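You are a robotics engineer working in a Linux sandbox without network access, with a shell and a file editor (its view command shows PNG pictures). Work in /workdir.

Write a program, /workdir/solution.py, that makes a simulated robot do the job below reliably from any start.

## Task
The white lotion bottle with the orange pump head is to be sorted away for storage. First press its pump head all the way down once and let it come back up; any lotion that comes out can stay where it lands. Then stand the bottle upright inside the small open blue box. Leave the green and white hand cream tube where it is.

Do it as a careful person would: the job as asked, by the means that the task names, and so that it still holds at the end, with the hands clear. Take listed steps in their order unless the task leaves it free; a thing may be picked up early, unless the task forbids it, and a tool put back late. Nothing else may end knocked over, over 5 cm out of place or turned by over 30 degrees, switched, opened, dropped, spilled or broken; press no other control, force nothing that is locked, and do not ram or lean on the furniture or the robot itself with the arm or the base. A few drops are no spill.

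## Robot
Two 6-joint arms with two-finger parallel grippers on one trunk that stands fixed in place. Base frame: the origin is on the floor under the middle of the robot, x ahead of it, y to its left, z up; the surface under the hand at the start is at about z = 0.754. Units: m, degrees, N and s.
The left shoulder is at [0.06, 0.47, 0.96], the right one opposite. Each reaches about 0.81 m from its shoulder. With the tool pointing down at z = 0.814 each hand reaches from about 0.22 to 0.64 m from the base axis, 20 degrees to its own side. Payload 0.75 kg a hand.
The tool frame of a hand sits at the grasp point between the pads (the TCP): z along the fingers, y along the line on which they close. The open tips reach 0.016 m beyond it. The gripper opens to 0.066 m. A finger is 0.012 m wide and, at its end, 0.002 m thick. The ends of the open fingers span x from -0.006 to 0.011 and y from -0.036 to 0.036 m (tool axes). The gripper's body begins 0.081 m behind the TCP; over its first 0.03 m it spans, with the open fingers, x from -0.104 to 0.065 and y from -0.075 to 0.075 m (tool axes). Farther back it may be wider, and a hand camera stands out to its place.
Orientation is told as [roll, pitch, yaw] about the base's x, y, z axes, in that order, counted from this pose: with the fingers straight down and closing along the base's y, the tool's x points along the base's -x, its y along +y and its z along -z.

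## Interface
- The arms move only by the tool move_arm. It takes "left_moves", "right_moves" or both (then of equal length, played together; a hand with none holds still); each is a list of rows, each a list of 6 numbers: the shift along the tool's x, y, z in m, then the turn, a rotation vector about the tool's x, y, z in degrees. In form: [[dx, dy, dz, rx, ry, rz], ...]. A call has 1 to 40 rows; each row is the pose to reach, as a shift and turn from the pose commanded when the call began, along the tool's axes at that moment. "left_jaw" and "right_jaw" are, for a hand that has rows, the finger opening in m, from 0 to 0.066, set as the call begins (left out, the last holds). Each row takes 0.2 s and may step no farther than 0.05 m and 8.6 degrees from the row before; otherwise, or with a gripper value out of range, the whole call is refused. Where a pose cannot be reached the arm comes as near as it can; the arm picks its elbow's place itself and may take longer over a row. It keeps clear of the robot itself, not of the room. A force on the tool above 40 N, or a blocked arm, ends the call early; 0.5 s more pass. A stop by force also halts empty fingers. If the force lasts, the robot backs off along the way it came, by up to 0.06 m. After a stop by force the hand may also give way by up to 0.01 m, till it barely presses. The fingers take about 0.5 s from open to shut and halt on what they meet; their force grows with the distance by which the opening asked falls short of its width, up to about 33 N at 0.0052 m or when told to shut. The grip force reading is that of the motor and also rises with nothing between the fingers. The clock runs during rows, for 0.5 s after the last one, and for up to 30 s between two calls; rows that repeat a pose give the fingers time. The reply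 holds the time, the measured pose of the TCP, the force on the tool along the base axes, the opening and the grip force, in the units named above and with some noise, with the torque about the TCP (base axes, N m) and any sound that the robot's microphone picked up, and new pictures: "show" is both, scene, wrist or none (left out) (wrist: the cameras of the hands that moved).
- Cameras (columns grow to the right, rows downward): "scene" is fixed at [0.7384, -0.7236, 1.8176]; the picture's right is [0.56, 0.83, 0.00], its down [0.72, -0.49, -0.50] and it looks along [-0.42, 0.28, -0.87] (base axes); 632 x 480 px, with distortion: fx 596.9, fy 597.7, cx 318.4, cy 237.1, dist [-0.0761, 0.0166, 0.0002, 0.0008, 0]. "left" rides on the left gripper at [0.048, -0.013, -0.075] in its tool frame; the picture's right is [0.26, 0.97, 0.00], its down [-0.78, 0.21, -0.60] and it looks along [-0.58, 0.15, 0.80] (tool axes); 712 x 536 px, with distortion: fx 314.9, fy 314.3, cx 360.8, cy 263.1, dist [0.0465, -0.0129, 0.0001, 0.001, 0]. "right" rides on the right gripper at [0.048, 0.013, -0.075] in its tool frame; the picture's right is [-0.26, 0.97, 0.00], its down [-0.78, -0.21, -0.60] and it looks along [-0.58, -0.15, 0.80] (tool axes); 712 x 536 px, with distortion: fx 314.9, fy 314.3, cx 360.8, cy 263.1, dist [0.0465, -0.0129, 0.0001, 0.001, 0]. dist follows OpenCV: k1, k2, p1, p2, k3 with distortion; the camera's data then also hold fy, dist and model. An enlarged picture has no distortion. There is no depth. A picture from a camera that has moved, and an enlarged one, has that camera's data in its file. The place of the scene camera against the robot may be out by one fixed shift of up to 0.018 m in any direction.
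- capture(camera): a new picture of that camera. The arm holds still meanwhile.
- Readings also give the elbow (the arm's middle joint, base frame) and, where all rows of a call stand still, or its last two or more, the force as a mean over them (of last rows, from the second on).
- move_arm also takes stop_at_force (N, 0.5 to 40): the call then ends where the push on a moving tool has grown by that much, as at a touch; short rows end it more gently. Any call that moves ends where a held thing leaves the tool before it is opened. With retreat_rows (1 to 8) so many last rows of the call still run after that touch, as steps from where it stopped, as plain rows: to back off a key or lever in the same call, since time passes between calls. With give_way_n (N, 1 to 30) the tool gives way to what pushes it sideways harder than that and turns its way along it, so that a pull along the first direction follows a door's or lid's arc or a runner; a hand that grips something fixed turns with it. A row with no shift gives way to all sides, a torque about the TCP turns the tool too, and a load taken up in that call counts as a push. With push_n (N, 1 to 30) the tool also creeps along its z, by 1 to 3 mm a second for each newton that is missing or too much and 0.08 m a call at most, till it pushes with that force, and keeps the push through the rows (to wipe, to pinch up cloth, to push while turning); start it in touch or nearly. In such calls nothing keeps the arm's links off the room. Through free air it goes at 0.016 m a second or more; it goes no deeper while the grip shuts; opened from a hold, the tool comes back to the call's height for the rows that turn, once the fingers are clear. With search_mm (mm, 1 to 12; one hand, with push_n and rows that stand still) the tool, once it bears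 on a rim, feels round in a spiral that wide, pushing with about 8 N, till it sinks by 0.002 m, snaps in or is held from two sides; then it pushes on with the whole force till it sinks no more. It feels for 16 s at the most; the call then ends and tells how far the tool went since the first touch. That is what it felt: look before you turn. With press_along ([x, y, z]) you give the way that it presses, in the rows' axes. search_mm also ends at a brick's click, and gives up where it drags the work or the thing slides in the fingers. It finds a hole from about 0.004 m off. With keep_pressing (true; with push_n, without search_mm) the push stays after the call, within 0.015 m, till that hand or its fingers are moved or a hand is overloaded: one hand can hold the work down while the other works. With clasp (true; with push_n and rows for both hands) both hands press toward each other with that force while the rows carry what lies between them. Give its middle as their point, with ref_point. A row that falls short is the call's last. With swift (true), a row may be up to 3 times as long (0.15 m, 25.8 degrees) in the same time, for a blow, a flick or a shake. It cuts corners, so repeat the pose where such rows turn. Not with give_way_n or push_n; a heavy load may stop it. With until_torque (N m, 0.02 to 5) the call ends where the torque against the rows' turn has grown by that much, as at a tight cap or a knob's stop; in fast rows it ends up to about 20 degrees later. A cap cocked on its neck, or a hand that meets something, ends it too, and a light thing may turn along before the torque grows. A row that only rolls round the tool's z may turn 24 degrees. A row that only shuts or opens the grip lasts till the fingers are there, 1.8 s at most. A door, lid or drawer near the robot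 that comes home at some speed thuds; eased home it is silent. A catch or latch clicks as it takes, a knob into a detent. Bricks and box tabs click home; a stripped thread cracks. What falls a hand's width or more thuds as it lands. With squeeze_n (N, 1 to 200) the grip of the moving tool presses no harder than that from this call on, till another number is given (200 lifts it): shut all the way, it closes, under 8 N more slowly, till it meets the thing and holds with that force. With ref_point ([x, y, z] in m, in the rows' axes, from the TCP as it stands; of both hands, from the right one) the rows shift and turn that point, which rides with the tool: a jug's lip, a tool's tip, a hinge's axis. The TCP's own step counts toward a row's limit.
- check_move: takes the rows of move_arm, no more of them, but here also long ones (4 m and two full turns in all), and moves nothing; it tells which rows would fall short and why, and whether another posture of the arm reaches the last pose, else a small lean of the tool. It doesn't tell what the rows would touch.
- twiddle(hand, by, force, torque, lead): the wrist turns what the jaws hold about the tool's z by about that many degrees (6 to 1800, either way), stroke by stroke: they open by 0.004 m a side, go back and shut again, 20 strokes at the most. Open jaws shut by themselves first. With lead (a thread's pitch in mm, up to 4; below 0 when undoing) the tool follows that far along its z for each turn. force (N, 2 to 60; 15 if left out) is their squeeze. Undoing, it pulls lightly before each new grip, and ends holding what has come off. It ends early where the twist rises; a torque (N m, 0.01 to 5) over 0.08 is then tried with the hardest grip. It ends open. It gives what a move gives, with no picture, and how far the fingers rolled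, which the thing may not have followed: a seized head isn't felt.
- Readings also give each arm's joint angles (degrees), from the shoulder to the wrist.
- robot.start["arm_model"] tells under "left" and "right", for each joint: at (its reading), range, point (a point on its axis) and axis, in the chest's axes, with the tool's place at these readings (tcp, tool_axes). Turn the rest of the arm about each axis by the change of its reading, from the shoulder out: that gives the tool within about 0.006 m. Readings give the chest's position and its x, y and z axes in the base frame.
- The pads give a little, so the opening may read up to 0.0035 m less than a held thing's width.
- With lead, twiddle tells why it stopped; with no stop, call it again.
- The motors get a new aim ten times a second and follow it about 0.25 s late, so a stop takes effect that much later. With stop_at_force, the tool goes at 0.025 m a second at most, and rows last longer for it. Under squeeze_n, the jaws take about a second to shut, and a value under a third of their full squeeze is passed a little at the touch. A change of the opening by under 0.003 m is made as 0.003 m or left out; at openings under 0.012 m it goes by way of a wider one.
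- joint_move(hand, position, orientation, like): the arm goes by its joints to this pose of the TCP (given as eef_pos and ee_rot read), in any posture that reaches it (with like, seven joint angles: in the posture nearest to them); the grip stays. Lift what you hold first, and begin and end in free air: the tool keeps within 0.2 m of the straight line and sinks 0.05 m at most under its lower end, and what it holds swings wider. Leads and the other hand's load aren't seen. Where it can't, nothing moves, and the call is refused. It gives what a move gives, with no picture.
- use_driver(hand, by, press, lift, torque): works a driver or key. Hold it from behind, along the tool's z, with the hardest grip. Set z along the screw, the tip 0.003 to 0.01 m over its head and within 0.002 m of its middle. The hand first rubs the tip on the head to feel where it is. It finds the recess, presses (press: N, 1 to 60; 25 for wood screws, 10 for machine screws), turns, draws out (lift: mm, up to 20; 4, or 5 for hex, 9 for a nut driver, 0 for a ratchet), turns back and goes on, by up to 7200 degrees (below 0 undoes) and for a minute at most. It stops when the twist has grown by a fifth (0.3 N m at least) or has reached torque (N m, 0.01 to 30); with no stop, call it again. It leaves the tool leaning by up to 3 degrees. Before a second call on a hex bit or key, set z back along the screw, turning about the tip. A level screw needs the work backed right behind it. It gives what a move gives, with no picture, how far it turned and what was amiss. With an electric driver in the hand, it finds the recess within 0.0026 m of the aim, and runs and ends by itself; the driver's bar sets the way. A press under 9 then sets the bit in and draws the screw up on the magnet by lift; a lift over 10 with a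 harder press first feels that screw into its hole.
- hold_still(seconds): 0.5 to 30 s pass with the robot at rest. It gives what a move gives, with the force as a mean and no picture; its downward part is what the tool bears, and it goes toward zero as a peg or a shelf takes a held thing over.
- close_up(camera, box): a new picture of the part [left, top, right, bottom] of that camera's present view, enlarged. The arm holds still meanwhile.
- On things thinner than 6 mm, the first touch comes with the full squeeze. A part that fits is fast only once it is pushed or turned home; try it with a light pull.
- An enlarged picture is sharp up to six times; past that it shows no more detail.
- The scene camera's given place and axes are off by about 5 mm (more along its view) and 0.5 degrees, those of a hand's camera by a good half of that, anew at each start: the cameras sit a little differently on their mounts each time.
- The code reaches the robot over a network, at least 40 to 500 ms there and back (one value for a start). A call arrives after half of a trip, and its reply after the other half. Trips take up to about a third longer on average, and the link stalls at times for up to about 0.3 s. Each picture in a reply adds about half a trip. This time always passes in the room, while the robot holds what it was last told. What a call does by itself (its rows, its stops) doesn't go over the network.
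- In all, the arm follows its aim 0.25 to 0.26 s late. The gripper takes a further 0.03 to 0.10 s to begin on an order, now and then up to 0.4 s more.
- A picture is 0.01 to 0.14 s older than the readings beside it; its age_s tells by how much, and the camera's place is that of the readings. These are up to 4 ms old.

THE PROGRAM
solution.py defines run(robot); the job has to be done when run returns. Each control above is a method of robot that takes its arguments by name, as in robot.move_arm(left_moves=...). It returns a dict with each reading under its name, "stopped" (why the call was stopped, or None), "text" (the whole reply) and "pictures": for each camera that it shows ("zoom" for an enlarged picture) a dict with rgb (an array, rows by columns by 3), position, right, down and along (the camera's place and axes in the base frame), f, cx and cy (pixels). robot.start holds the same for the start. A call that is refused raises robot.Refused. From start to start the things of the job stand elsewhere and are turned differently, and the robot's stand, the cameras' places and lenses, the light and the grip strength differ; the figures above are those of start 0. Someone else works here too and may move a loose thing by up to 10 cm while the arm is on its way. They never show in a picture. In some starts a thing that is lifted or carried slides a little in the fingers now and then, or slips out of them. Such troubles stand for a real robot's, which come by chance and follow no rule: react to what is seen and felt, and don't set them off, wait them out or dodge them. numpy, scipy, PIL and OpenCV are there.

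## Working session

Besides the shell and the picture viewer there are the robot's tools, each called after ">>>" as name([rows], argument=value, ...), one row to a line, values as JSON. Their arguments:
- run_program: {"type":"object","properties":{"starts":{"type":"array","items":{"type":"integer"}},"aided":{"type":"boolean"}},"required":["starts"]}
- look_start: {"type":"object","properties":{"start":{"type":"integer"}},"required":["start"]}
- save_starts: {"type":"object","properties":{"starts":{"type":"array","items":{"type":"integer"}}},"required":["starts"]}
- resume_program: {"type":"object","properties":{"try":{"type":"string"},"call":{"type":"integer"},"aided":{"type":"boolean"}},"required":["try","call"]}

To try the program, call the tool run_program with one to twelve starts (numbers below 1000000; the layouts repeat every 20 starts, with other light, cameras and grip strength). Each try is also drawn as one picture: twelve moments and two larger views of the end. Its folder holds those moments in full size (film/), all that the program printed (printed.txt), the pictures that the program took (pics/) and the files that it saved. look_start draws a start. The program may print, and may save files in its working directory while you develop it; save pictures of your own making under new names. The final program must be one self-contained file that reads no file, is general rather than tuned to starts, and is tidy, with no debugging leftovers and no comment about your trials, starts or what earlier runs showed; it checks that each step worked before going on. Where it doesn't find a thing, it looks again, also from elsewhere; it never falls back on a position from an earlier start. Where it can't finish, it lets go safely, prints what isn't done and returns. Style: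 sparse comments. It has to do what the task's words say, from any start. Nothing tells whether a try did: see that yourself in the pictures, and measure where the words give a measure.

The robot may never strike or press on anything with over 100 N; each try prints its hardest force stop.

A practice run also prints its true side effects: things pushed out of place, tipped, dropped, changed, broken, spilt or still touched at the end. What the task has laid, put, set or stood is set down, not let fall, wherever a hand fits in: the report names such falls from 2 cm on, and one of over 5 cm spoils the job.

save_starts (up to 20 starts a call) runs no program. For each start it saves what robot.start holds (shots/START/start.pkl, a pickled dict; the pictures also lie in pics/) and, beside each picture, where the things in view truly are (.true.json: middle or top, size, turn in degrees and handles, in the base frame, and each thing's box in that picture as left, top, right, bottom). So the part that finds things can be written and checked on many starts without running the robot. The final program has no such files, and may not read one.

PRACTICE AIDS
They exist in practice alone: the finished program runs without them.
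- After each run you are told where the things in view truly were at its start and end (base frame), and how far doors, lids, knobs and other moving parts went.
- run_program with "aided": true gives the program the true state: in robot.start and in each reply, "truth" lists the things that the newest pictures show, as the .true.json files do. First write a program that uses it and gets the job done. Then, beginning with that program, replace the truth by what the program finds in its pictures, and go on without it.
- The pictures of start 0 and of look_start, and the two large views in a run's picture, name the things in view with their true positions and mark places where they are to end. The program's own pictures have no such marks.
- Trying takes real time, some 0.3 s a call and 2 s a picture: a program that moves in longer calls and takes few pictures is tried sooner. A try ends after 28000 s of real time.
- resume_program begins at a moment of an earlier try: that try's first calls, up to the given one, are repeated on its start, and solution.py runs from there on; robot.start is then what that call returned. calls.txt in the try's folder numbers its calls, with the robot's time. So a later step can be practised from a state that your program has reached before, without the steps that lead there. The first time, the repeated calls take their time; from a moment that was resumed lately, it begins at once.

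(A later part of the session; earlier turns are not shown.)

>>> run_program(starts=[510,531,552,573,594,615,636,657,678,699])

```text
start 510: the program ran to its end; ended at 104 s after 120 calls; force stops 0; side effects: none; picture: runs/047_start510/film.png
truly, at the start (base frame, m): body lotion pump bottle pump middle [0.446, -0.014, 0.949], slid to -0.0 (shut 0.0, open 0.013); body lotion pump bottle middle [0.441, -0.005, 0.839], turned 122.0 degrees; card box top [0.566, -0.087, 0.754], turned -49.0 degrees; hand cream tube middle [0.275, 0.088, 0.82], turned -51.0 degrees; gift box middle [0.566, -0.087, 0.776], turned -49.0 degrees
truly, at the end (base frame, m): body lotion pump bottle pump middle [0.573, -0.094, 0.953], slid to -0.0 (shut 0.0, open 0.013); body lotion pump bottle middle [0.569, -0.085, 0.843], turned 117.0 degrees; card box top [0.566, -0.087, 0.754], turned -49.0 degrees; hand cream tube middle [0.275, 0.088, 0.82], turned -51.0 degrees
truly, parts that move: body lotion pump bottle pump slides from 0 (shut) to 13 (open) mm: -0 at the start, -0 to 13 on the way, -0 at the end; binder clip jaw turns from 0 (shut) to 40 (open) degrees: -0 at the start, -0 to -0 on the way, -0 at the end

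start 531: the program ran to its end; ended at 159 s after 187 calls; force stops 0; side effects: none; picture: runs/047_start531/film.png
truly, at the start (base frame, m): body lotion pump bottle pump middle [0.535, 0.089, 0.949], slid to -0.0 (shut 0.0, open 0.013); body lotion pump bottle middle [0.534, 0.079, 0.839], turned -93.0 degrees; card box top [0.587, -0.143, 0.755], turned 22.0 degrees; white plastic pouch middle [0.241, 0.6, 0.757]; clear tape middle [0.285, 0.55, 0.76]; hand cream tube middle [0.402, 0.128, 0.821], turned -48.0 degrees
truly, at the end (base frame, m): body lotion pump bottle pump middle [0.58, -0.127, 0.953], slid to -0.0 (shut 0.0, open 0.013); body lotion pump bottle middle [0.579, -0.137, 0.843], turned -95.0 degrees; hand cream tube middle [0.402, 0.128, 0.821], turned -48.0 degrees
truly, parts that move: body lotion pump bottle pump slides from 0 (shut) to 13 (open) mm: -0 at the start, -0 to 13 on the way, -0 at the end; binder clip jaw turns from 0 (shut) to 40 (open) degrees: -0 at the start, -0 to -0 on the way, -0 at the end

start 552: the program ran to its end; ended at 152 s after 142 calls; force stops 0; side effects: none; picture: runs/047_start552/film.png
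truly, at the start (base frame, m): body lotion pump bottle pump middle [0.436, 0.23, 0.944], slid to -0.0 (shut 0.0, open 0.013); body lotion pump bottle middle [0.426, 0.232, 0.834], turned 169.0 degrees; card box top [0.468, -0.115, 0.749], turned -44.0 degrees; hand cream tube middle [0.283, 0.289, 0.815], turned -50.0 degrees
truly, at the end (base frame, m): body lotion pump bottle pump middle [0.48, -0.115, 0.948], slid to -0.0 (shut 0.0, open 0.013); body lotion pump bottle middle [0.47, -0.116, 0.838], turned -177.0 degrees; card box top [0.468, -0.116, 0.749], turned -44.0 degrees; hand cream tube middle [0.283, 0.289, 0.815], turned -50.0 degrees
truly, parts that move: body lotion pump bottle pump slides from 0 (shut) to 13 (open) mm: -0 at the start, -0 to 13 on the way, -0 at the end

start 573: the program ran to its end; ended at 130 s after 132 calls; force stops 0; side effects: none; picture: runs/047_start573/film.png
truly, at the start (base frame, m): body lotion pump bottle pump middle [0.491, 0.103, 0.948], slid to -0.0 (shut 0.0, open 0.013); body lotion pump bottle middle [0.501, 0.101, 0.838], turned -12.0 degrees; card box top [0.483, -0.072, 0.754], turned -64.0 degrees; white plastic pouch middle [0.224, 0.656, 0.756]; clear tape middle [0.271, 0.608, 0.759]; hand cream tube middle [0.296, 0.156, 0.82], turned -45.0 degrees; gift box middle [0.483, -0.072, 0.776], turned -64.0 degrees
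truly, at the end (base frame, m): body lotion pump bottle pump middle [0.482, -0.062, 0.952], slid to -0.0 (shut 0.0, open 0.013); body lotion pump bottle middle [0.487, -0.07, 0.842], turned -58.0 degrees; card box top [0.483, -0.072, 0.754], turned -64.0 degrees; hand cream tube middle [0.296, 0.156, 0.82], turned -45.0 degrees
truly, parts that move: body lotion pump bottle pump slides from 0 (shut) to 13 (open) mm: -0 at the start, -0 to 13 on the way, -0 at the end; binder clip jaw turns from 0 (shut) to 40 (open) degrees: -0 at the start, -0 to -0 on the way, -0 at the end

start 594: the program ran to its end; ended at 194 s after 196 calls; force stops 0; side effects: none; picture: runs/047_start594/film.png
truly, at the start (base frame, m): body lotion pump bottle pump middle [0.561, 0.22, 0.94], slid to -0.0 (shut 0.0, open 0.013); body lotion pump bottle middle [0.566, 0.211, 0.83], turned -56.0 degrees; card box top [0.591, -0.112, 0.746], turned 101.0 degrees; hand cream tube middle [0.455, 0.242, 0.812], turned -49.0 degrees
truly, at the end (base frame, m): body lotion pump bottle pump middle [0.588, -0.11, 0.944], slid to -0.0 (shut 0.0, open 0.013); body lotion pump bottle middle [0.593, -0.118, 0.834], turned -55.0 degrees; card box top [0.591, -0.112, 0.746], turned 101.0 degrees; hand cream tube middle [0.455, 0.242, 0.812], turned -49.0 degrees
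truly, parts that move: body lotion pump bottle pump slides from 0 (shut) to 13 (open) mm: -0 at the start, -0 to 13 on the way, -0 at the end; binder clip jaw turns from 0 (shut) to 40 (open) degrees: -0 at the start, -0 to -0 on the way, -0 at the end

start 615: the program ran to its end; ended at 157 s after 127 calls; force stops 0; side effects: none; picture: runs/047_start615/film.png
truly, at the start (base frame, m): body lotion pump bottle pump middle [0.41, 0.101, 0.946], slid to -0.0 (shut 0.0, open 0.013); body lotion pump bottle middle [0.412, 0.111, 0.836], turned 80.0 degrees; card box top [0.549, -0.147, 0.752], turned 70.0 degrees; hand cream tube middle [0.274, 0.081, 0.818], turned -44.0 degrees; gift box middle [0.549, -0.147, 0.774], turned 70.0 degrees
truly, at the end (base frame, m): body lotion pump bottle pump middle [0.546, -0.154, 0.95], slid to -0.0 (shut 0.0, open 0.013); body lotion pump bottle middle [0.548, -0.144, 0.84], turned 75.0 degrees; card box top [0.549, -0.147, 0.752], turned 70.0 degrees; hand cream tube middle [0.274, 0.081, 0.818], turned -44.0 degrees
truly, parts that move: body lotion pump bottle pump slides from 0 (shut) to 13 (open) mm: -0 at the start, -0 to 13 on the way, -0 at the end; binder clip jaw turns from 0 (shut) to 40 (open) degrees: -0 at the start, -0 to -0 on the way, -0 at the end

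start 636: the program ran to its end; ended at 99 s after 108 calls; force stops 0; side effects: none; picture: runs/047_start636/film.png
truly, at the start (base frame, m): body lotion pump bottle pump middle [0.32, -0.189, 0.956], slid to -0.0 (shut 0.0, open 0.013); body lotion pump bottle middle [0.328, -0.195, 0.846], turned -35.0 degrees; card box top [0.303, -0.426, 0.762], turned 57.0 degrees; binder clip jaw middle [0.549, -0.529, 1.164], turned to -0.0 degrees (shut 0.0, open 40.0); binder clip middle [0.55, -0.522, 1.156], turned -10.0 degrees; glue stick middle [0.529, -0.605, 1.196], turned 180.0 degrees; gift box middle [0.303, -0.426, 0.784], turned 57.0 degrees; muscle gel tube middle [0.609, -0.605, 1.204], turned 180.0 degrees
truly, at the end (base frame, m): body lotion pump bottle pump middle [0.303, -0.42, 0.96], slid to -0.0 (shut 0.0, open 0.013); body lotion pump bottle middle [0.303, -0.43, 0.85], turned -90.0 degrees; binder clip middle [0.55, -0.522, 1.156], turned -10.0 degrees; glue stick middle [0.529, -0.605, 1.196], turned 180.0 degrees; gift box middle [0.303, -0.426, 0.784], turned 57.0 degrees; muscle gel tube middle [0.609, -0.605, 1.204], turned 180.0 degrees; hand cream tube middle [0.302, 0.007, 0.828], turned -90.0 degrees; bandage roll middle [0.68, -0.524, 1.171]; oil dropper bottle middle [0.679, -0.606, 1.188], turned -172.0 degrees
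truly, parts that move: body lotion pump bottle pump slides from 0 (shut) to 13 (open) mm: -0 at the start, -0 to 13 on the way, -0 at the end; binder clip jaw turns from 0 (shut) to 40 (open) degrees: -0 at the start, -0 to -0 on the way, -0 at the end

start 657: the program ran to its end; ended at 113 s after 111 calls; force stops 0; side effects: none; picture: runs/047_start657/film.png
truly, at the start (base frame, m): body lotion pump bottle pump middle [0.426, 0.274, 0.939], slid to -0.0 (shut 0.0, open 0.013); body lotion pump bottle middle [0.416, 0.272, 0.829], turned -170.0 degrees; card box top [0.399, 0.102, 0.744], turned -118.0 degrees; hand cream tube middle [0.232, 0.336, 0.81], turned -44.0 degrees
truly, at the end (base frame, m): body lotion pump bottle pump middle [0.409, 0.099, 0.943], slid to -0.0 (shut 0.0, open 0.013); body lotion pump bottle middle [0.4, 0.1, 0.833], turned 172.0 degrees; card box top [0.399, 0.102, 0.744], turned -118.0 degrees; hand cream tube middle [0.232, 0.336, 0.81], turned -44.0 degrees; gift box middle [0.399, 0.102, 0.766], turned -118.0 degrees
truly, parts that move: body lotion pump bottle pump slides from 0 (shut) to 13 (open) mm: -0 at the start, -0 to 13 on the way, -0 at the end

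start 678: the program ran to its end; ended at 176 s after 204 calls; force stops 1, the hardest at 40 N; side effects: none; picture: runs/047_start678/film.png
truly, at the start (base frame, m): body lotion pump bottle pump middle [0.424, 0.174, 0.947], slid to -0.0 (shut 0.0, open 0.013); body lotion pump bottle middle [0.43, 0.181, 0.837], turned 50.0 degrees; card box top [0.609, -0.038, 0.753], turned 139.0 degrees; hand cream tube middle [0.428, 0.312, 0.819], turned -46.0 degrees
truly, at the end (base frame, m): body lotion pump bottle pump middle [0.6, -0.043, 0.951], slid to -0.0 (shut 0.0, open 0.013); body lotion pump bottle middle [0.608, -0.037, 0.841], turned 34.0 degrees; card box top [0.609, -0.038, 0.753], turned 139.0 degrees; hand cream tube middle [0.428, 0.312, 0.819], turned -46.0 degrees
truly, parts that move: body lotion pump bottle pump slides from 0 (shut) to 13 (open) mm: -0 at the start, -0 to 13 on the way, -0 at the end; binder clip jaw turns from 0 (shut) to 40 (open) degrees: -0 at the start, -0 to -0 on the way, -0 at the end

start 699: the program ran to its end; ended at 131 s after 117 calls; force stops 0; side effects: none; picture: runs/047_start699/film.png
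truly, at the start (base frame, m): body lotion pump bottle pump middle [0.325, 0.266, 0.946], slid to -0.0 (shut 0.0, open 0.013); body lotion pump bottle middle [0.329, 0.275, 0.836], turned 64.0 degrees; card box top [0.603, 0.391, 0.752], turned -169.0 degrees; binder clip middle [0.564, 0.58, 1.146], turned 86.0 degrees; binder clip jaw middle [0.571, 0.58, 1.154], turned to -0.0 degrees (shut 0.0, open 40.0); bandage roll middle [0.55, 0.71, 1.16]; glue stick middle [0.648, 0.57, 1.186], turned -84.0 degrees; muscle gel tube middle [0.639, 0.649, 1.194], turned -84.0 degrees; hand cream tube middle [0.115, 0.368, 0.841], turned 13.0 degrees; oil dropper bottle middle [0.631, 0.719, 1.178], turned -76.0 degrees
truly, at the end (base frame, m): body lotion pump bottle pump middle [0.607, 0.381, 0.95], slid to -0.0 (shut 0.0, open 0.013); body lotion pump bottle middle [0.605, 0.391, 0.84], turned 102.0 degrees; binder clip middle [0.564, 0.58, 1.146], turned 86.0 degrees; binder clip jaw middle [0.571, 0.58, 1.154], turned to -0.0 degrees (shut 0.0, open 40.0); hand cream tube middle [0.114, 0.366, 0.832], turned 13.0 degrees; bandage roll middle [0.55, 0.71, 1.16]; glue stick middle [0.648, 0.57, 1.186], turned -84.0 degrees; muscle gel tube middle [0.639, 0.649, 1.194], turned -84.0 degrees; oil dropper bottle middle [0.631, 0.719, 1.178], turned -76.0 degrees; lid middle [0.631, 0.719, 1.212], turned -76.0 degrees
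truly, parts that move: body lotion pump bottle pump slides from 0 (shut) to 13 (open) mm: -0 at the start, -0 to 13 on the way, -0 at the end; binder clip jaw turns from 0 (shut) to 40 (open) degrees: -0 at the start, -0 to -0 on the way, -0 at the end
```

View /workdir/runs/047_start531/film.png

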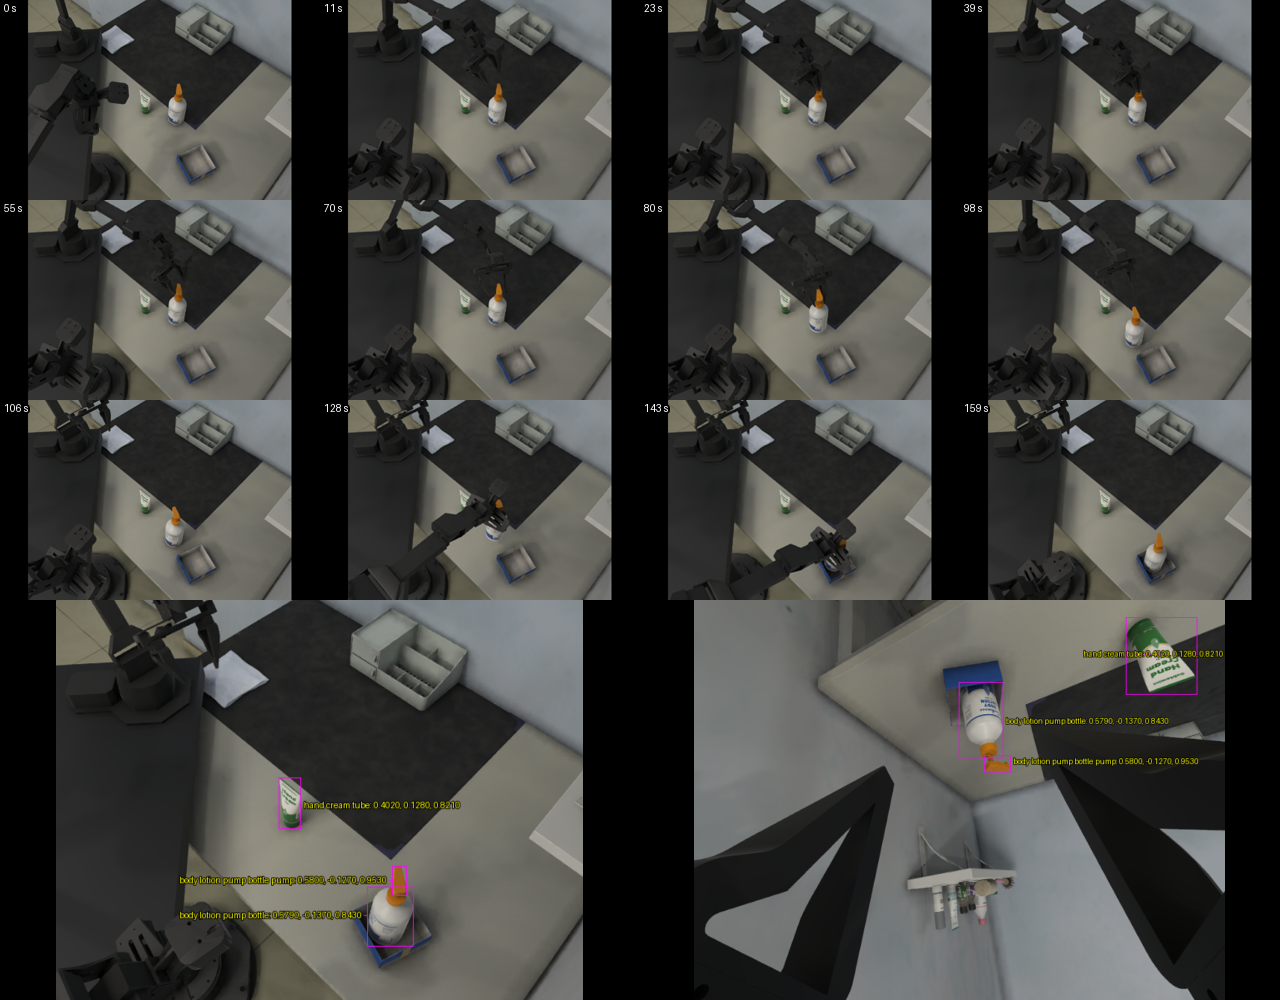

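View /workdir/runs/047_start699/film.png

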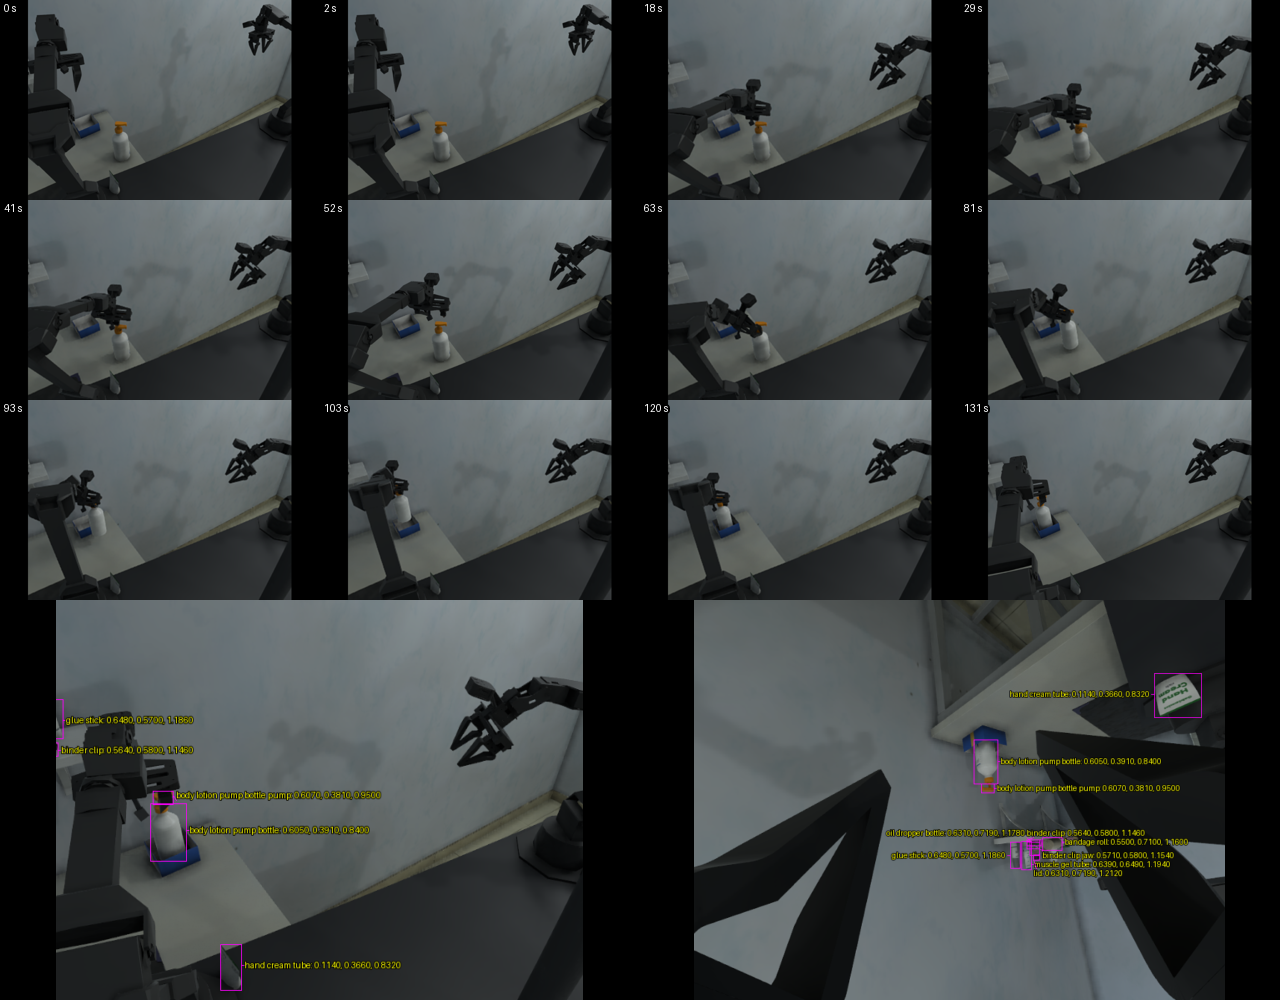

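View /workdir/runs/047_start678/film.png

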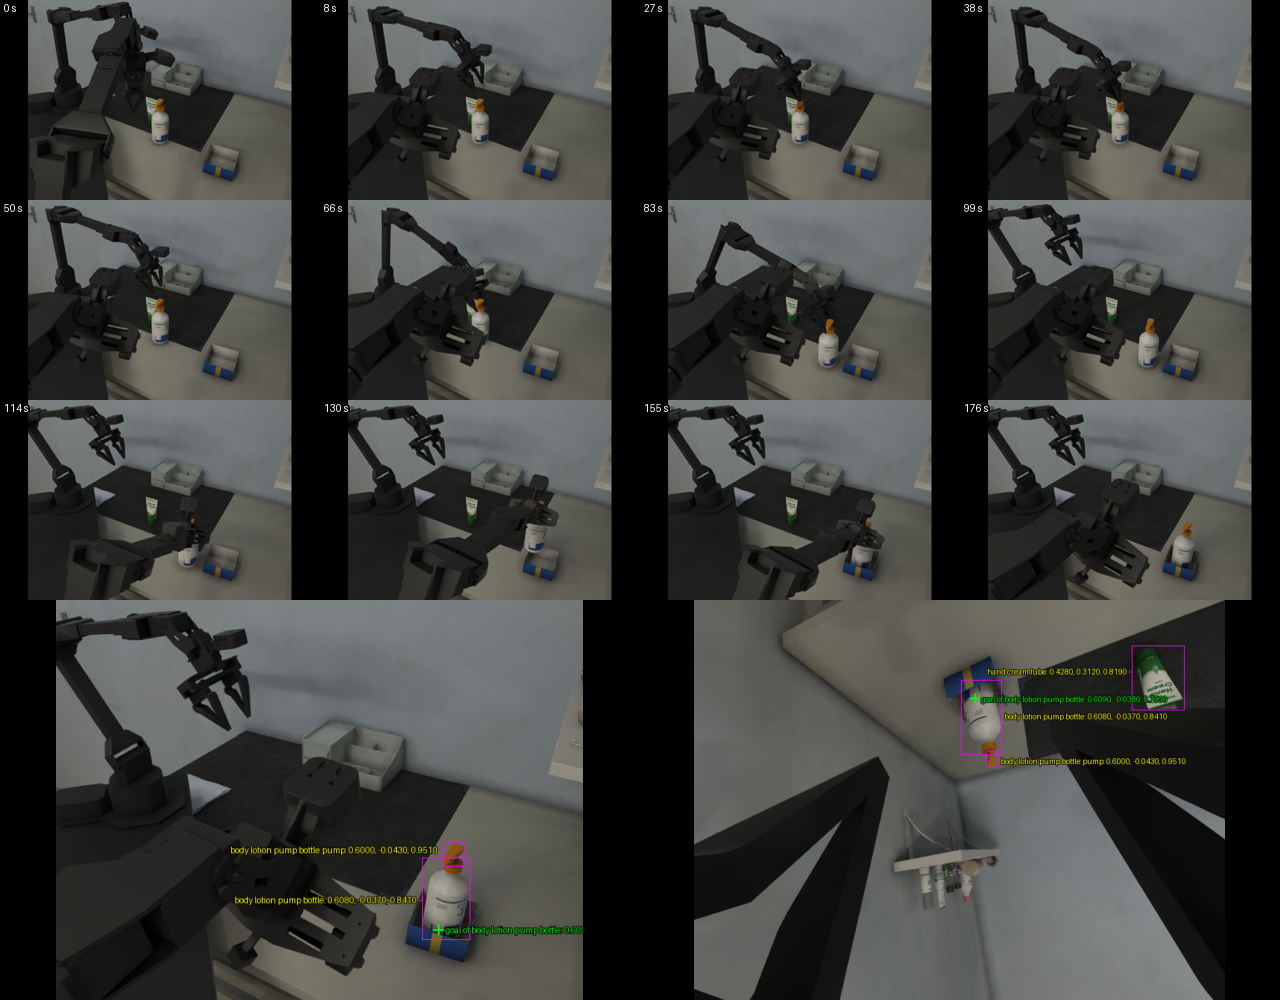

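```bash
cd /workdir && grep -v -E "s (move_arm|capture|close_up)$" runs/047_start678/calls.txt; grep -n "force on" runs/042_start5303/trace.txt | cut -c1-220; grep -n -B6 "force on" runs/042_start5303/trace.txt | cut -c1-160
```

```text
42:  #34 31.1 r 3 [ 258.  -228.1  972.5] [ -1.8 -31.8  51.5] F [-2.9 -2.4  7.4] w 0.0 0.1 j-4,36 stopped in row 3 (right hand): the force on the tool passed its limit   | [ 258.7 -229.7  922.4] lean 1.0 sunk 8.4
36-  #28 27.1 r 3 [ 256.5 -230.1  968.3] [ -1.8 -30.   51.6] F [-4.6 -6.4 23.2] w 0.0 25.1 j-3,37   | [ 257.  -232.   921.8] lean 0.0 sunk 12.1
37-  #29 pump q0.98 [ 256.5 -230.9  923.8] lean 0.4 sunk 11.5 err [-0.5  1.1  2. ]
38-  #30 28.5 r 3 [ 257.3 -229.3  967.5] [ -1.9 -30.5  51.7] F [-5.7 -8.8 28.5] w 0.0 24.9 j-3,36   | [ 257.6 -231.   922.2] lean 0.3 sunk 13.0
39-  #31 pump q0.98 [ 257.4 -230.3  923.8] lean 0.2 sunk 12.3 err [-0.2  0.7  1.5]
40-  #32 29.8 r 3 [ 257.2 -229.3  967.4] [ -1.6 -30.5  51.6] F [-4.5 -2.8 34.7] w 0.0 24.6 j-3,36   | [ 257.  -231.   922.2] lean 0.0 sunk 13.0
41-  #33 pump q0.97 [ 257.1 -230.1  923.9] lean 0.3 sunk 12.3 err [0.1 0.9 1.7]
42:  #34 31.1 r 3 [ 258.  -228.1  972.5] [ -1.8 -31.8  51.5] F [-2.9 -2.4  7.4] w 0.0 0.1 j-4,36 stopped in row 3 (right hand): the force on the tool passed its
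```

>>> run_program(starts=[30000,31101,32202,33303,34404,35505,36606,37707,38808,39909])

```text
start 30000: the program ran to its end; ended at 125 s after 132 calls; force stops 0; side effects: none; picture: runs/048_start30000/film.png
truly, at the start (base frame, m): body lotion pump bottle pump middle [0.515, 0.062, 0.946], slid to -0.0 (shut 0.0, open 0.013); body lotion pump bottle middle [0.51, 0.054, 0.836], turned -124.0 degrees; card box top [0.567, -0.213, 0.752], turned -141.0 degrees; white plastic pouch middle [0.223, 0.644, 0.754]; upper organiser drawer middle [0.66, 0.708, 0.815], slid to 0.0 (shut 0.0, open 0.13); gift box middle [0.567, -0.213, 0.774], turned -141.0 degrees
truly, at the end (base frame, m): body lotion pump bottle pump middle [0.573, -0.203, 0.95], slid to -0.0 (shut 0.0, open 0.013); body lotion pump bottle middle [0.569, -0.212, 0.84], turned -114.0 degrees; card box top [0.567, -0.213, 0.752], turned -141.0 degrees; hand cream tube middle [0.32, 0.185, 0.818], turned -47.0 degrees
truly, parts that move: body lotion pump bottle pump slides from 0 (shut) to 13 (open) mm: -0 at the start, -0 to 13 on the way, -0 at the end; upper organiser drawer slides from 0 (shut) to 130 (open) mm: 0 at the start, 0 to 0 on the way, 0 at the end; binder clip jaw turns from 0 (shut) to 40 (open) degrees: -0 at the start, -0 to -0 on the way, -0 at the end

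start 31101: the program ran to its end; ended at 180 s after 127 calls; force stops 0; side effects: none; picture: runs/048_start31101/film.png
truly, at the start (base frame, m): body lotion pump bottle pump middle [0.365, 0.04, 0.948], slid to -0.0 (shut 0.0, open 0.013); body lotion pump bottle middle [0.359, 0.048, 0.838], turned 128.0 degrees; card box top [0.549, 0.0, 0.753], turned -25.0 degrees; hand cream tube middle [0.305, 0.154, 0.819], turned -51.0 degrees; gift box middle [0.549, 0.0, 0.775], turned -25.0 degrees
truly, at the end (base frame, m): body lotion pump bottle pump middle [0.557, -0.006, 0.952], slid to -0.0 (shut 0.0, open 0.013); body lotion pump bottle middle [0.548, -0.002, 0.842], turned 157.0 degrees; card box top [0.549, 0.0, 0.753], turned -25.0 degrees; hand cream tube middle [0.305, 0.154, 0.819], turned -51.0 degrees
truly, parts that move: body lotion pump bottle pump slides from 0 (shut) to 13 (open) mm: -0 at the start, -0 to 13 on the way, -0 at the end; binder clip jaw turns from 0 (shut) to 40 (open) degrees: -0 at the start, -0 to -0 on the way, -0 at the end

start 32202: the program ran to its end; ended at 130 s after 123 calls; force stops 0; side effects: none; picture: runs/048_start32202/film.png
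truly, at the start (base frame, m): body lotion pump bottle pump middle [0.454, -0.772, 0.957], slid to -0.0 (shut 0.0, open 0.013); body lotion pump bottle middle [0.461, -0.766, 0.847], turned 44.0 degrees; card box top [0.193, -0.865, 0.763], turned -167.0 degrees
truly, at the end (base frame, m): body lotion pump bottle pump middle [0.184, -0.87, 0.961], slid to -0.0 (shut 0.0, open 0.013); body lotion pump bottle middle [0.193, -0.865, 0.851], turned 29.0 degrees; gift box middle [0.193, -0.865, 0.785], turned -167.0 degrees
truly, parts that move: body lotion pump bottle pump slides from 0 (shut) to 13 (open) mm: -0 at the start, -0 to 13 on the way, -0 at the end; binder clip jaw turns from 0 (shut) to 40 (open) degrees: -0 at the start, -0 to -0 on the way, -0 at the end

start 33303: the program ran to its end; ended at 128 s after 125 calls; force stops 0; side effects: none; picture: runs/048_start33303/film.png
truly, at the start (base frame, m): body lotion pump bottle pump middle [0.411, 0.098, 0.943], slid to -0.0 (shut 0.0, open 0.013); body lotion pump bottle middle [0.415, 0.089, 0.833], turned -65.0 degrees; card box top [0.577, 0.01, 0.749], turned -128.0 degrees; hand cream tube middle [0.279, 0.253, 0.815], turned -44.0 degrees
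truly, at the end (base frame, m): body lotion pump bottle pump middle [0.569, 0.014, 0.947], slid to -0.0 (shut 0.0, open 0.013); body lotion pump bottle middle [0.576, 0.008, 0.837], turned -43.0 degrees; hand cream tube middle [0.279, 0.253, 0.815], turned -44.0 degrees
truly, parts that move: body lotion pump bottle pump slides from 0 (shut) to 13 (open) mm: -0 at the start, -0 to 13 on the way, -0 at the end

start 34404: the program ran to its end; ended at 160 s after 147 calls; force stops 0; side effects: none; picture: runs/048_start34404/film.png
truly, at the start (base frame, m): body lotion pump bottle pump middle [0.469, 0.179, 0.954], slid to -0.0 (shut 0.0, open 0.013); body lotion pump bottle middle [0.478, 0.183, 0.844], turned 24.0 degrees; card box top [0.486, -0.056, 0.76], turned -102.0 degrees; hand cream tube middle [0.321, 0.26, 0.826], turned -44.0 degrees; gift box middle [0.486, -0.056, 0.782], turned -102.0 degrees
truly, at the end (base frame, m): body lotion pump bottle pump middle [0.474, -0.064, 0.958], slid to -0.0 (shut 0.0, open 0.013); body lotion pump bottle middle [0.483, -0.059, 0.848], turned 29.0 degrees; hand cream tube middle [0.321, 0.26, 0.826], turned -44.0 degrees
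truly, parts that move: body lotion pump bottle pump slides from 0 (shut) to 13 (open) mm: -0 at the start, -0 to 13 on the way, -0 at the end; binder clip jaw turns from 0 (shut) to 40 (open) degrees: -0 at the start, -0 to -0 on the way, -0 at the end

start 35505: the program ran to its end; ended at 157 s after 134 calls; force stops 0; side effects: none; picture: runs/048_start35505/film.png
truly, at the start (base frame, m): body lotion pump bottle pump middle [0.435, 0.071, 0.944], slid to -0.0 (shut 0.0, open 0.013); body lotion pump bottle middle [0.434, 0.081, 0.835], turned 97.0 degrees; card box top [0.576, -0.207, 0.75], turned -141.0 degrees; hand cream tube middle [0.283, 0.06, 0.816], turned -47.0 degrees
truly, at the end (base frame, m): body lotion pump bottle pump middle [0.576, -0.219, 0.948], slid to -0.0 (shut 0.0, open 0.013); body lotion pump bottle middle [0.578, -0.209, 0.839], turned 78.0 degrees; card box top [0.576, -0.207, 0.75], turned -141.0 degrees; hand cream tube middle [0.283, 0.06, 0.816], turned -47.0 degrees
truly, parts that move: body lotion pump bottle pump slides from 0 (shut) to 13 (open) mm: -0 at the start, -0 to 13 on the way, -0 at the end; binder clip jaw turns from 0 (shut) to 40 (open) degrees: -0 at the start, -0 to -0 on the way, -0 at the end

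start 36606: the program ran to its end; ended at 156 s after 128 calls; force stops 0; side effects: none; picture: runs/048_start36606/film.png
truly, at the start (base frame, m): body lotion pump bottle pump middle [0.387, 0.109, 0.948], slid to -0.0 (shut 0.0, open 0.013); body lotion pump bottle middle [0.395, 0.115, 0.838], turned 40.0 degrees; card box top [0.495, -0.061, 0.754], turned -11.0 degrees; hand cream tube middle [0.27, 0.118, 0.82], turned -45.0 degrees; gift box middle [0.495, -0.061, 0.776], turned -11.0 degrees
truly, at the end (base frame, m): body lotion pump bottle pump middle [0.494, -0.068, 0.952], slid to -0.0 (shut 0.0, open 0.013); body lotion pump bottle middle [0.499, -0.059, 0.842], turned 64.0 degrees; card box top [0.495, -0.061, 0.754], turned -11.0 degrees; hand cream tube middle [0.27, 0.118, 0.82], turned -45.0 degrees
truly, parts that move: body lotion pump bottle pump slides from 0 (shut) to 13 (open) mm: -0 at the start, -0 to 13 on the way, -0 at the end; binder clip jaw turns from 0 (shut) to 40 (open) degrees: -0 at the start, -0 to -0 on the way, -0 at the end

start 37707: the program ran to its end; ended at 231 s after 200 calls; force stops 0; side effects: none; picture: runs/048_start37707/film.png
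truly, at the start (base frame, m): body lotion pump bottle pump middle [0.432, 0.136, 0.956], slid to -0.0 (shut 0.0, open 0.013); body lotion pump bottle middle [0.432, 0.146, 0.846], turned 90.0 degrees; card box top [0.63, -0.065, 0.761], turned -162.0 degrees; hand cream tube middle [0.412, 0.291, 0.827], turned -44.0 degrees
truly, at the end (base frame, m): body lotion pump bottle pump middle [0.632, -0.075, 0.96], slid to -0.0 (shut 0.0, open 0.013); body lotion pump bottle middle [0.629, -0.066, 0.85], turned 105.0 degrees; card box top [0.63, -0.065, 0.761], turned -162.0 degrees; hand cream tube middle [0.412, 0.291, 0.827], turned -44.0 degrees
truly, parts that move: body lotion pump bottle pump slides from 0 (shut) to 13 (open) mm: -0 at the start, -0 to 13 on the way, -0 at the end; binder clip jaw turns from 0 (shut) to 40 (open) degrees: -0 at the start, -0 to -0 on the way, -0 at the end
Trying again: the bottle slipped out of the fingers

start 38808: the program ran to its end; ended at 170 s after 146 calls; force stops 1, the hardest at 42 N; side effects: none; picture: runs/048_start38808/film.png
truly, at the start (base frame, m): body lotion pump bottle pump middle [0.228, 0.201, 0.94], slid to -0.0 (shut 0.0, open 0.013); body lotion pump bottle middle [0.23, 0.191, 0.831], turned -79.0 degrees; card box top [0.503, 0.041, 0.746], turned 173.0 degrees; hand cream tube middle [0.198, 0.325, 0.812], turned -43.0 degrees
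truly, at the end (base frame, m): body lotion pump bottle pump middle [0.499, 0.048, 0.944], slid to -0.0 (shut 0.0, open 0.013); body lotion pump bottle middle [0.505, 0.04, 0.835], turned -50.0 degrees; card box top [0.503, 0.041, 0.746], turned 173.0 degrees; hand cream tube middle [0.198, 0.325, 0.812], turned -43.0 degrees
truly, parts that move: body lotion pump bottle pump slides from 0 (shut) to 13 (open) mm: -0 at the start, -0 to 13 on the way, -0 at the end; binder clip jaw turns from 0 (shut) to 40 (open) degrees: -0 at the start, -0 to -0 on the way, -0 at the end
Trying again: the bottle slipped out of the fingers

start 39909: the program ran to its end; ended at 253 s after 270 calls; force stops 0; side effects: card box was pushed out of place; picture: runs/048_start39909/film.png
truly, at the start (base frame, m): body lotion pump bottle pump middle [0.446, 0.204, 0.939], slid to -0.0 (shut 0.0, open 0.013); body lotion pump bottle middle [0.456, 0.204, 0.829], turned 5.0 degrees; card box top [0.463, -0.057, 0.745], turned 87.0 degrees; hand cream tube middle [0.311, 0.217, 0.811], turned -46.0 degrees; gift box middle [0.463, -0.057, 0.767], turned 87.0 degrees
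truly, at the end (base frame, m): body lotion pump bottle pump middle [0.486, 0.01, 0.943], slid to -0.0 (shut 0.0, open 0.013); body lotion pump bottle middle [0.493, 0.003, 0.833], turned -41.0 degrees; card box top [0.492, 0.002, 0.745], turned 89.0 degrees; hand cream tube middle [0.311, 0.217, 0.811], turned -46.0 degrees
truly, parts that move: body lotion pump bottle pump slides from 0 (shut) to 13 (open) mm: -0 at the start, -0 to 13 on the way, -0 at the end; binder clip jaw turns from 0 (shut) to 40 (open) degrees: -0 at the start, -0 to -0 on the way, -0 at the end
```

>>> run_program(starts=[412371,527814,638256,749019,851463,962785,173528,284947,395172,706634,817290,928558])

```text
start 412371: the program ran to its end; ended at 234 s after 271 calls; force stops 0; side effects: none; picture: runs/049_start412371/film.png
truly, at the start (base frame, m): body lotion pump bottle pump middle [0.535, 0.089, 0.951], slid to -0.0 (shut 0.0, open 0.013); body lotion pump bottle middle [0.534, 0.079, 0.841], turned -93.0 degrees; card box top [0.587, -0.143, 0.757], turned 22.0 degrees; white plastic pouch middle [0.241, 0.6, 0.759]; clear tape middle [0.285, 0.55, 0.762]; hand cream tube middle [0.402, 0.128, 0.823], turned -48.0 degrees
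truly, at the end (base frame, m): body lotion pump bottle pump middle [0.589, -0.134, 0.955], slid to -0.0 (shut 0.0, open 0.013); body lotion pump bottle middle [0.587, -0.144, 0.845], turned -100.0 degrees; card box top [0.587, -0.143, 0.757], turned 22.0 degrees; hand cream tube middle [0.402, 0.128, 0.823], turned -48.0 degrees
truly, parts that move: body lotion pump bottle pump slides from 0 (shut) to 13 (open) mm: -0 at the start, -0 to 13 on the way, -0 at the end; binder clip jaw turns from 0 (shut) to 40 (open) degrees: -0 at the start, -0 to -0 on the way, -0 at the end
Trying again: the bottle has slid in the fingers
Trying again: the bottle slipped out of the fingers

start 527814: the program ran to its end; ended at 181 s after 200 calls; force stops 0; side effects: none; picture: runs/049_start527814/film.png
truly, at the start (base frame, m): body lotion pump bottle pump middle [0.569, -0.694, 0.958], slid to -0.0 (shut 0.0, open 0.013); body lotion pump bottle middle [0.567, -0.704, 0.848], turned -101.0 degrees; card box top [0.356, -0.95, 0.764], turned 56.0 degrees
truly, at the end (base frame, m): body lotion pump bottle pump middle [0.363, -0.947, 0.962], slid to -0.0 (shut 0.0, open 0.013); body lotion pump bottle middle [0.354, -0.951, 0.852], turned -157.0 degrees; card box top [0.356, -0.95, 0.764], turned 56.0 degrees
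truly, parts that move: body lotion pump bottle pump slides from 0 (shut) to 13 (open) mm: -0 at the start, -0 to 13 on the way, -0 at the end; binder clip jaw turns from 0 (shut) to 40 (open) degrees: -0 at the start, -0 to -0 on the way, -0 at the end
Trying again: the bottle has slid in the fingers
Trying again: the bottle has moved

start 638256: the program ran to its end; ended at 100 s after 119 calls; force stops 0; side effects: none; picture: runs/049_start638256/film.png
truly, at the start (base frame, m): body lotion pump bottle pump middle [0.466, -0.014, 0.949], slid to -0.0 (shut 0.0, open 0.013); body lotion pump bottle middle [0.475, -0.013, 0.839], turned 10.0 degrees; card box top [0.621, -0.194, 0.755], turned 102.0 degrees; hand cream tube middle [0.314, 0.111, 0.821], turned -45.0 degrees
truly, at the end (base frame, m): body lotion pump bottle pump middle [0.613, -0.195, 0.953], slid to -0.0 (shut 0.0, open 0.013); body lotion pump bottle middle [0.622, -0.196, 0.843], turned -4.0 degrees; card box top [0.621, -0.194, 0.755], turned 102.0 degrees; hand cream tube middle [0.314, 0.111, 0.821], turned -45.0 degrees
truly, parts that move: body lotion pump bottle pump slides from 0 (shut) to 13 (open) mm: -0 at the start, -0 to 13 on the way, -0 at the end; binder clip jaw turns from 0 (shut) to 40 (open) degrees: -0 at the start, -0 to -0 on the way, -0 at the end

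start 749019: the program ran to its end; ended at 140 s after 115 calls; force stops 0; side effects: none; picture: runs/049_start749019/film.png
truly, at the start (base frame, m): body lotion pump bottle pump middle [0.325, 0.266, 0.954], slid to -0.0 (shut 0.0, open 0.013); body lotion pump bottle middle [0.329, 0.275, 0.844], turned 64.0 degrees; card box top [0.603, 0.391, 0.759], turned -169.0 degrees; binder clip middle [0.564, 0.58, 1.153], turned 86.0 degrees; binder clip jaw middle [0.571, 0.58, 1.162], turned to -0.0 degrees (shut 0.0, open 40.0); hand cream tube middle [0.115, 0.373, 0.829], turned 7.0 degrees; glue stick middle [0.648, 0.57, 1.194], turned -84.0 degrees
truly, at the end (base frame, m): body lotion pump bottle pump middle [0.606, 0.379, 0.958], slid to -0.0 (shut 0.0, open 0.013); body lotion pump bottle middle [0.604, 0.388, 0.848], turned 103.0 degrees; card box top [0.603, 0.391, 0.759], turned -169.0 degrees; binder clip middle [0.564, 0.58, 1.153], turned 86.0 degrees; binder clip jaw middle [0.571, 0.58, 1.162], turned to -0.0 degrees (shut 0.0, open 40.0); bandage roll middle [0.55, 0.71, 1.168]; hand cream tube middle [0.115, 0.368, 0.832], turned 10.0 degrees; glue stick middle [0.648, 0.57, 1.194], turned -84.0 degrees; muscle gel tube middle [0.639, 0.649, 1.201], turned -84.0 degrees; oil dropper bottle middle [0.631, 0.719, 1.185], turned -76.0 degrees; lid middle [0.631, 0.719, 1.22], turned -76.0 degrees
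truly, parts that move: body lotion pump bottle pump slides from 0 (shut) to 13 (open) mm: -0 at the start, -0 to 13 on the way, -0 at the end; binder clip jaw turns from 0 (shut) to 40 (open) degrees: -0 at the start, -0 to -0 on the way, -0 at the end

start 851463: the program ran to its end; ended at 116 s after 134 calls; force stops 0; side effects: none; picture: runs/049_start851463/film.png
truly, at the start (base frame, m): body lotion pump bottle pump middle [0.411, 0.098, 0.944], slid to -0.0 (shut 0.0, open 0.013); body lotion pump bottle middle [0.415, 0.089, 0.834], turned -65.0 degrees; card box top [0.577, 0.01, 0.749], turned -128.0 degrees; hand cream tube middle [0.279, 0.253, 0.815], turned -44.0 degrees
truly, at the end (base frame, m): body lotion pump bottle pump middle [0.571, 0.014, 0.948], slid to -0.0 (shut 0.0, open 0.013); body lotion pump bottle middle [0.578, 0.007, 0.838], turned -44.0 degrees; hand cream tube middle [0.279, 0.253, 0.815], turned -44.0 degrees
truly, parts that move: body lotion pump bottle pump slides from 0 (shut) to 13 (open) mm: -0 at the start, -0 to 13 on the way, -0 at the end; binder clip jaw turns from 0 (shut) to 40 (open) degrees: -0 at the start, -0 to -0 on the way, -0 at the end

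start 962785: the program ran to its end; ended at 144 s after 168 calls; force stops 0; side effects: none; picture: runs/049_start962785/film.png
truly, at the start (base frame, m): body lotion pump bottle pump middle [0.435, 0.071, 0.944], slid to -0.0 (shut 0.0, open 0.013); body lotion pump bottle middle [0.434, 0.081, 0.834], turned 97.0 degrees; card box top [0.576, -0.207, 0.749], turned -141.0 degrees; hand cream tube middle [0.283, 0.06, 0.815], turned -47.0 degrees
truly, at the end (base frame, m): body lotion pump bottle pump middle [0.575, -0.217, 0.948], slid to -0.0 (shut 0.0, open 0.013); body lotion pump bottle middle [0.578, -0.208, 0.838], turned 72.0 degrees; card box top [0.576, -0.207, 0.749], turned -141.0 degrees; hand cream tube middle [0.283, 0.06, 0.815], turned -47.0 degrees
truly, parts that move: body lotion pump bottle pump slides from 0 (shut) to 13 (open) mm: -0 at the start, -0 to 13 on the way, -0 at the end; binder clip jaw turns from 0 (shut) to 40 (open) degrees: -0 at the start, -0 to -0 on the way, -0 at the end
Trying again: the bottle slipped out of the fingers

start 173528: the program ran to its end; ended at 133 s after 134 calls; force stops 0; side effects: none; picture: runs/049_start173528/film.png
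truly, at the start (base frame, m): body lotion pump bottle pump middle [0.599, -0.46, 0.958], slid to -0.0 (shut 0.0, open 0.013); body lotion pump bottle middle [0.589, -0.462, 0.848], turned -169.0 degrees; card box top [0.439, -0.735, 0.763], turned 83.0 degrees
truly, at the end (base frame, m): body lotion pump bottle pump middle [0.449, -0.74, 0.962], slid to -0.0 (shut 0.0, open 0.013); body lotion pump bottle middle [0.44, -0.735, 0.852], turned 156.0 degrees; gift box middle [0.439, -0.735, 0.785], turned 83.0 degrees
truly, parts that move: body lotion pump bottle pump slides from 0 (shut) to 13 (open) mm: -0 at the start, -0 to 13 on the way, -0 at the end; binder clip jaw turns from 0 (shut) to 40 (open) degrees: -0 at the start, -0 to -0 on the way, -0 at the end

start 284947: the program ran to its end; ended at 145 s after 170 calls; force stops 0; side effects: none; picture: runs/049_start284947/film.png
truly, at the start (base frame, m): body lotion pump bottle pump middle [0.432, 0.136, 0.944], slid to -0.0 (shut 0.0, open 0.013); body lotion pump bottle middle [0.432, 0.146, 0.834], turned 90.0 degrees; card box top [0.63, -0.065, 0.75], turned -162.0 degrees; hand cream tube middle [0.412, 0.291, 0.816], turned -44.0 degrees
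truly, at the end (base frame, m): body lotion pump bottle pump middle [0.625, -0.071, 0.948], slid to -0.0 (shut 0.0, open 0.013); body lotion pump bottle middle [0.629, -0.063, 0.838], turned 64.0 degrees; hand cream tube middle [0.412, 0.291, 0.816], turned -44.0 degrees
truly, parts that move: body lotion pump bottle pump slides from 0 (shut) to 13 (open) mm: -0 at the start, -0 to 13 on the way, -0 at the end; binder clip jaw turns from 0 (shut) to 40 (open) degrees: -0 at the start, -0 to -0 on the way, -0 at the end

start 395172: the program ran to its end; ended at 118 s after 140 calls; force stops 0; side effects: none; picture: runs/049_start395172/film.png
truly, at the start (base frame, m): body lotion pump bottle pump middle [0.436, 0.23, 0.949], slid to -0.0 (shut 0.0, open 0.013); body lotion pump bottle middle [0.426, 0.232, 0.839], turned 169.0 degrees; card box top [0.468, -0.115, 0.754], turned -44.0 degrees; hand cream tube middle [0.283, 0.289, 0.82], turned -50.0 degrees; gift box middle [0.468, -0.115, 0.776], turned -44.0 degrees; clear tape middle [0.308, 0.564, 0.759]
truly, at the end (base frame, m): body lotion pump bottle pump middle [0.478, -0.116, 0.953], slid to -0.0 (shut 0.0, open 0.013); body lotion pump bottle middle [0.469, -0.116, 0.843], turned 178.0 degrees; card box top [0.468, -0.115, 0.754], turned -44.0 degrees; hand cream tube middle [0.283, 0.289, 0.82], turned -50.0 degrees
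truly, parts that move: body lotion pump bottle pump slides from 0 (shut) to 13 (open) mm: -0 at the start, -0 to 13 on the way, -0 at the end; binder clip jaw turns from 0 (shut) to 40 (open) degrees: -0 at the start, -0 to -0 on the way, -0 at the end

start 706634: the program ran to its end; ended at 219 s after 180 calls; force stops 0; side effects: none; picture: runs/049_start706634/film.png
truly, at the start (base frame, m): body lotion pump bottle pump middle [0.561, 0.22, 0.941], slid to -0.0 (shut 0.0, open 0.013); body lotion pump bottle middle [0.566, 0.211, 0.831], turned -56.0 degrees; card box top [0.591, -0.112, 0.746], turned 101.0 degrees; hand cream tube middle [0.455, 0.242, 0.812], turned -49.0 degrees
truly, at the end (base frame, m): body lotion pump bottle pump middle [0.585, -0.102, 0.945], slid to -0.0 (shut 0.0, open 0.013); body lotion pump bottle middle [0.591, -0.11, 0.835], turned -53.0 degrees; card box top [0.591, -0.112, 0.746], turned 101.0 degrees; hand cream tube middle [0.455, 0.242, 0.812], turned -49.0 degrees
truly, parts that move: body lotion pump bottle pump slides from 0 (shut) to 13 (open) mm: -0 at the start, -0 to 13 on the way, -0 at the end; binder clip jaw turns from 0 (shut) to 40 (open) degrees: -0 at the start, -0 to -0 on the way, -0 at the end

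start 817290: the program ran to its end; ended at 127 s after 135 calls; force stops 0; side effects: none; picture: runs/049_start817290/film.png
truly, at the start (base frame, m): body lotion pump bottle pump middle [0.446, -0.014, 0.948], slid to -0.0 (shut 0.0, open 0.013); body lotion pump bottle middle [0.441, -0.005, 0.838], turned 122.0 degrees; card box top [0.566, -0.087, 0.753], turned -49.0 degrees; hand cream tube middle [0.275, 0.088, 0.819], turned -51.0 degrees
truly, at the end (base frame, m): body lotion pump bottle pump middle [0.573, -0.095, 0.952], slid to -0.0 (shut 0.0, open 0.013); body lotion pump bottle middle [0.568, -0.086, 0.842], turned 118.0 degrees; card box top [0.566, -0.087, 0.753], turned -49.0 degrees; hand cream tube middle [0.275, 0.088, 0.819], turned -51.0 degrees
truly, parts that move: body lotion pump bottle pump slides from 0 (shut) to 13 (open) mm: -0 at the start, -0 to 13 on the way, -0 at the end; binder clip jaw turns from 0 (shut) to 40 (open) degrees: -0 at the start, -0 to -0 on the way, -0 at the end

start 928558: the program ran to its end; ended at 182 s after 185 calls; force stops 0; side effects: none; picture: runs/049_start928558/film.png
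truly, at the start (base frame, m): body lotion pump bottle pump middle [0.424, 0.174, 0.941], slid to -0.0 (shut 0.0, open 0.013); body lotion pump bottle middle [0.43, 0.181, 0.831], turned 50.0 degrees; card box top [0.609, -0.038, 0.747], turned 139.0 degrees; hand cream tube middle [0.428, 0.312, 0.813], turned -46.0 degrees
truly, at the end (base frame, m): body lotion pump bottle pump middle [0.603, -0.043, 0.945], slid to -0.0 (shut 0.0, open 0.013); body lotion pump bottle middle [0.611, -0.038, 0.835], turned 35.0 degrees; card box top [0.609, -0.038, 0.747], turned 139.0 degrees; hand cream tube middle [0.428, 0.312, 0.813], turned -46.0 degrees
truly, parts that move: body lotion pump bottle pump slides from 0 (shut) to 13 (open) mm: -0 at the start, -0 to 13 on the way, -0 at the end; binder clip jaw turns from 0 (shut) to 40 (open) degrees: -0 at the start, -0 to -0 on the way, -0 at the end
```

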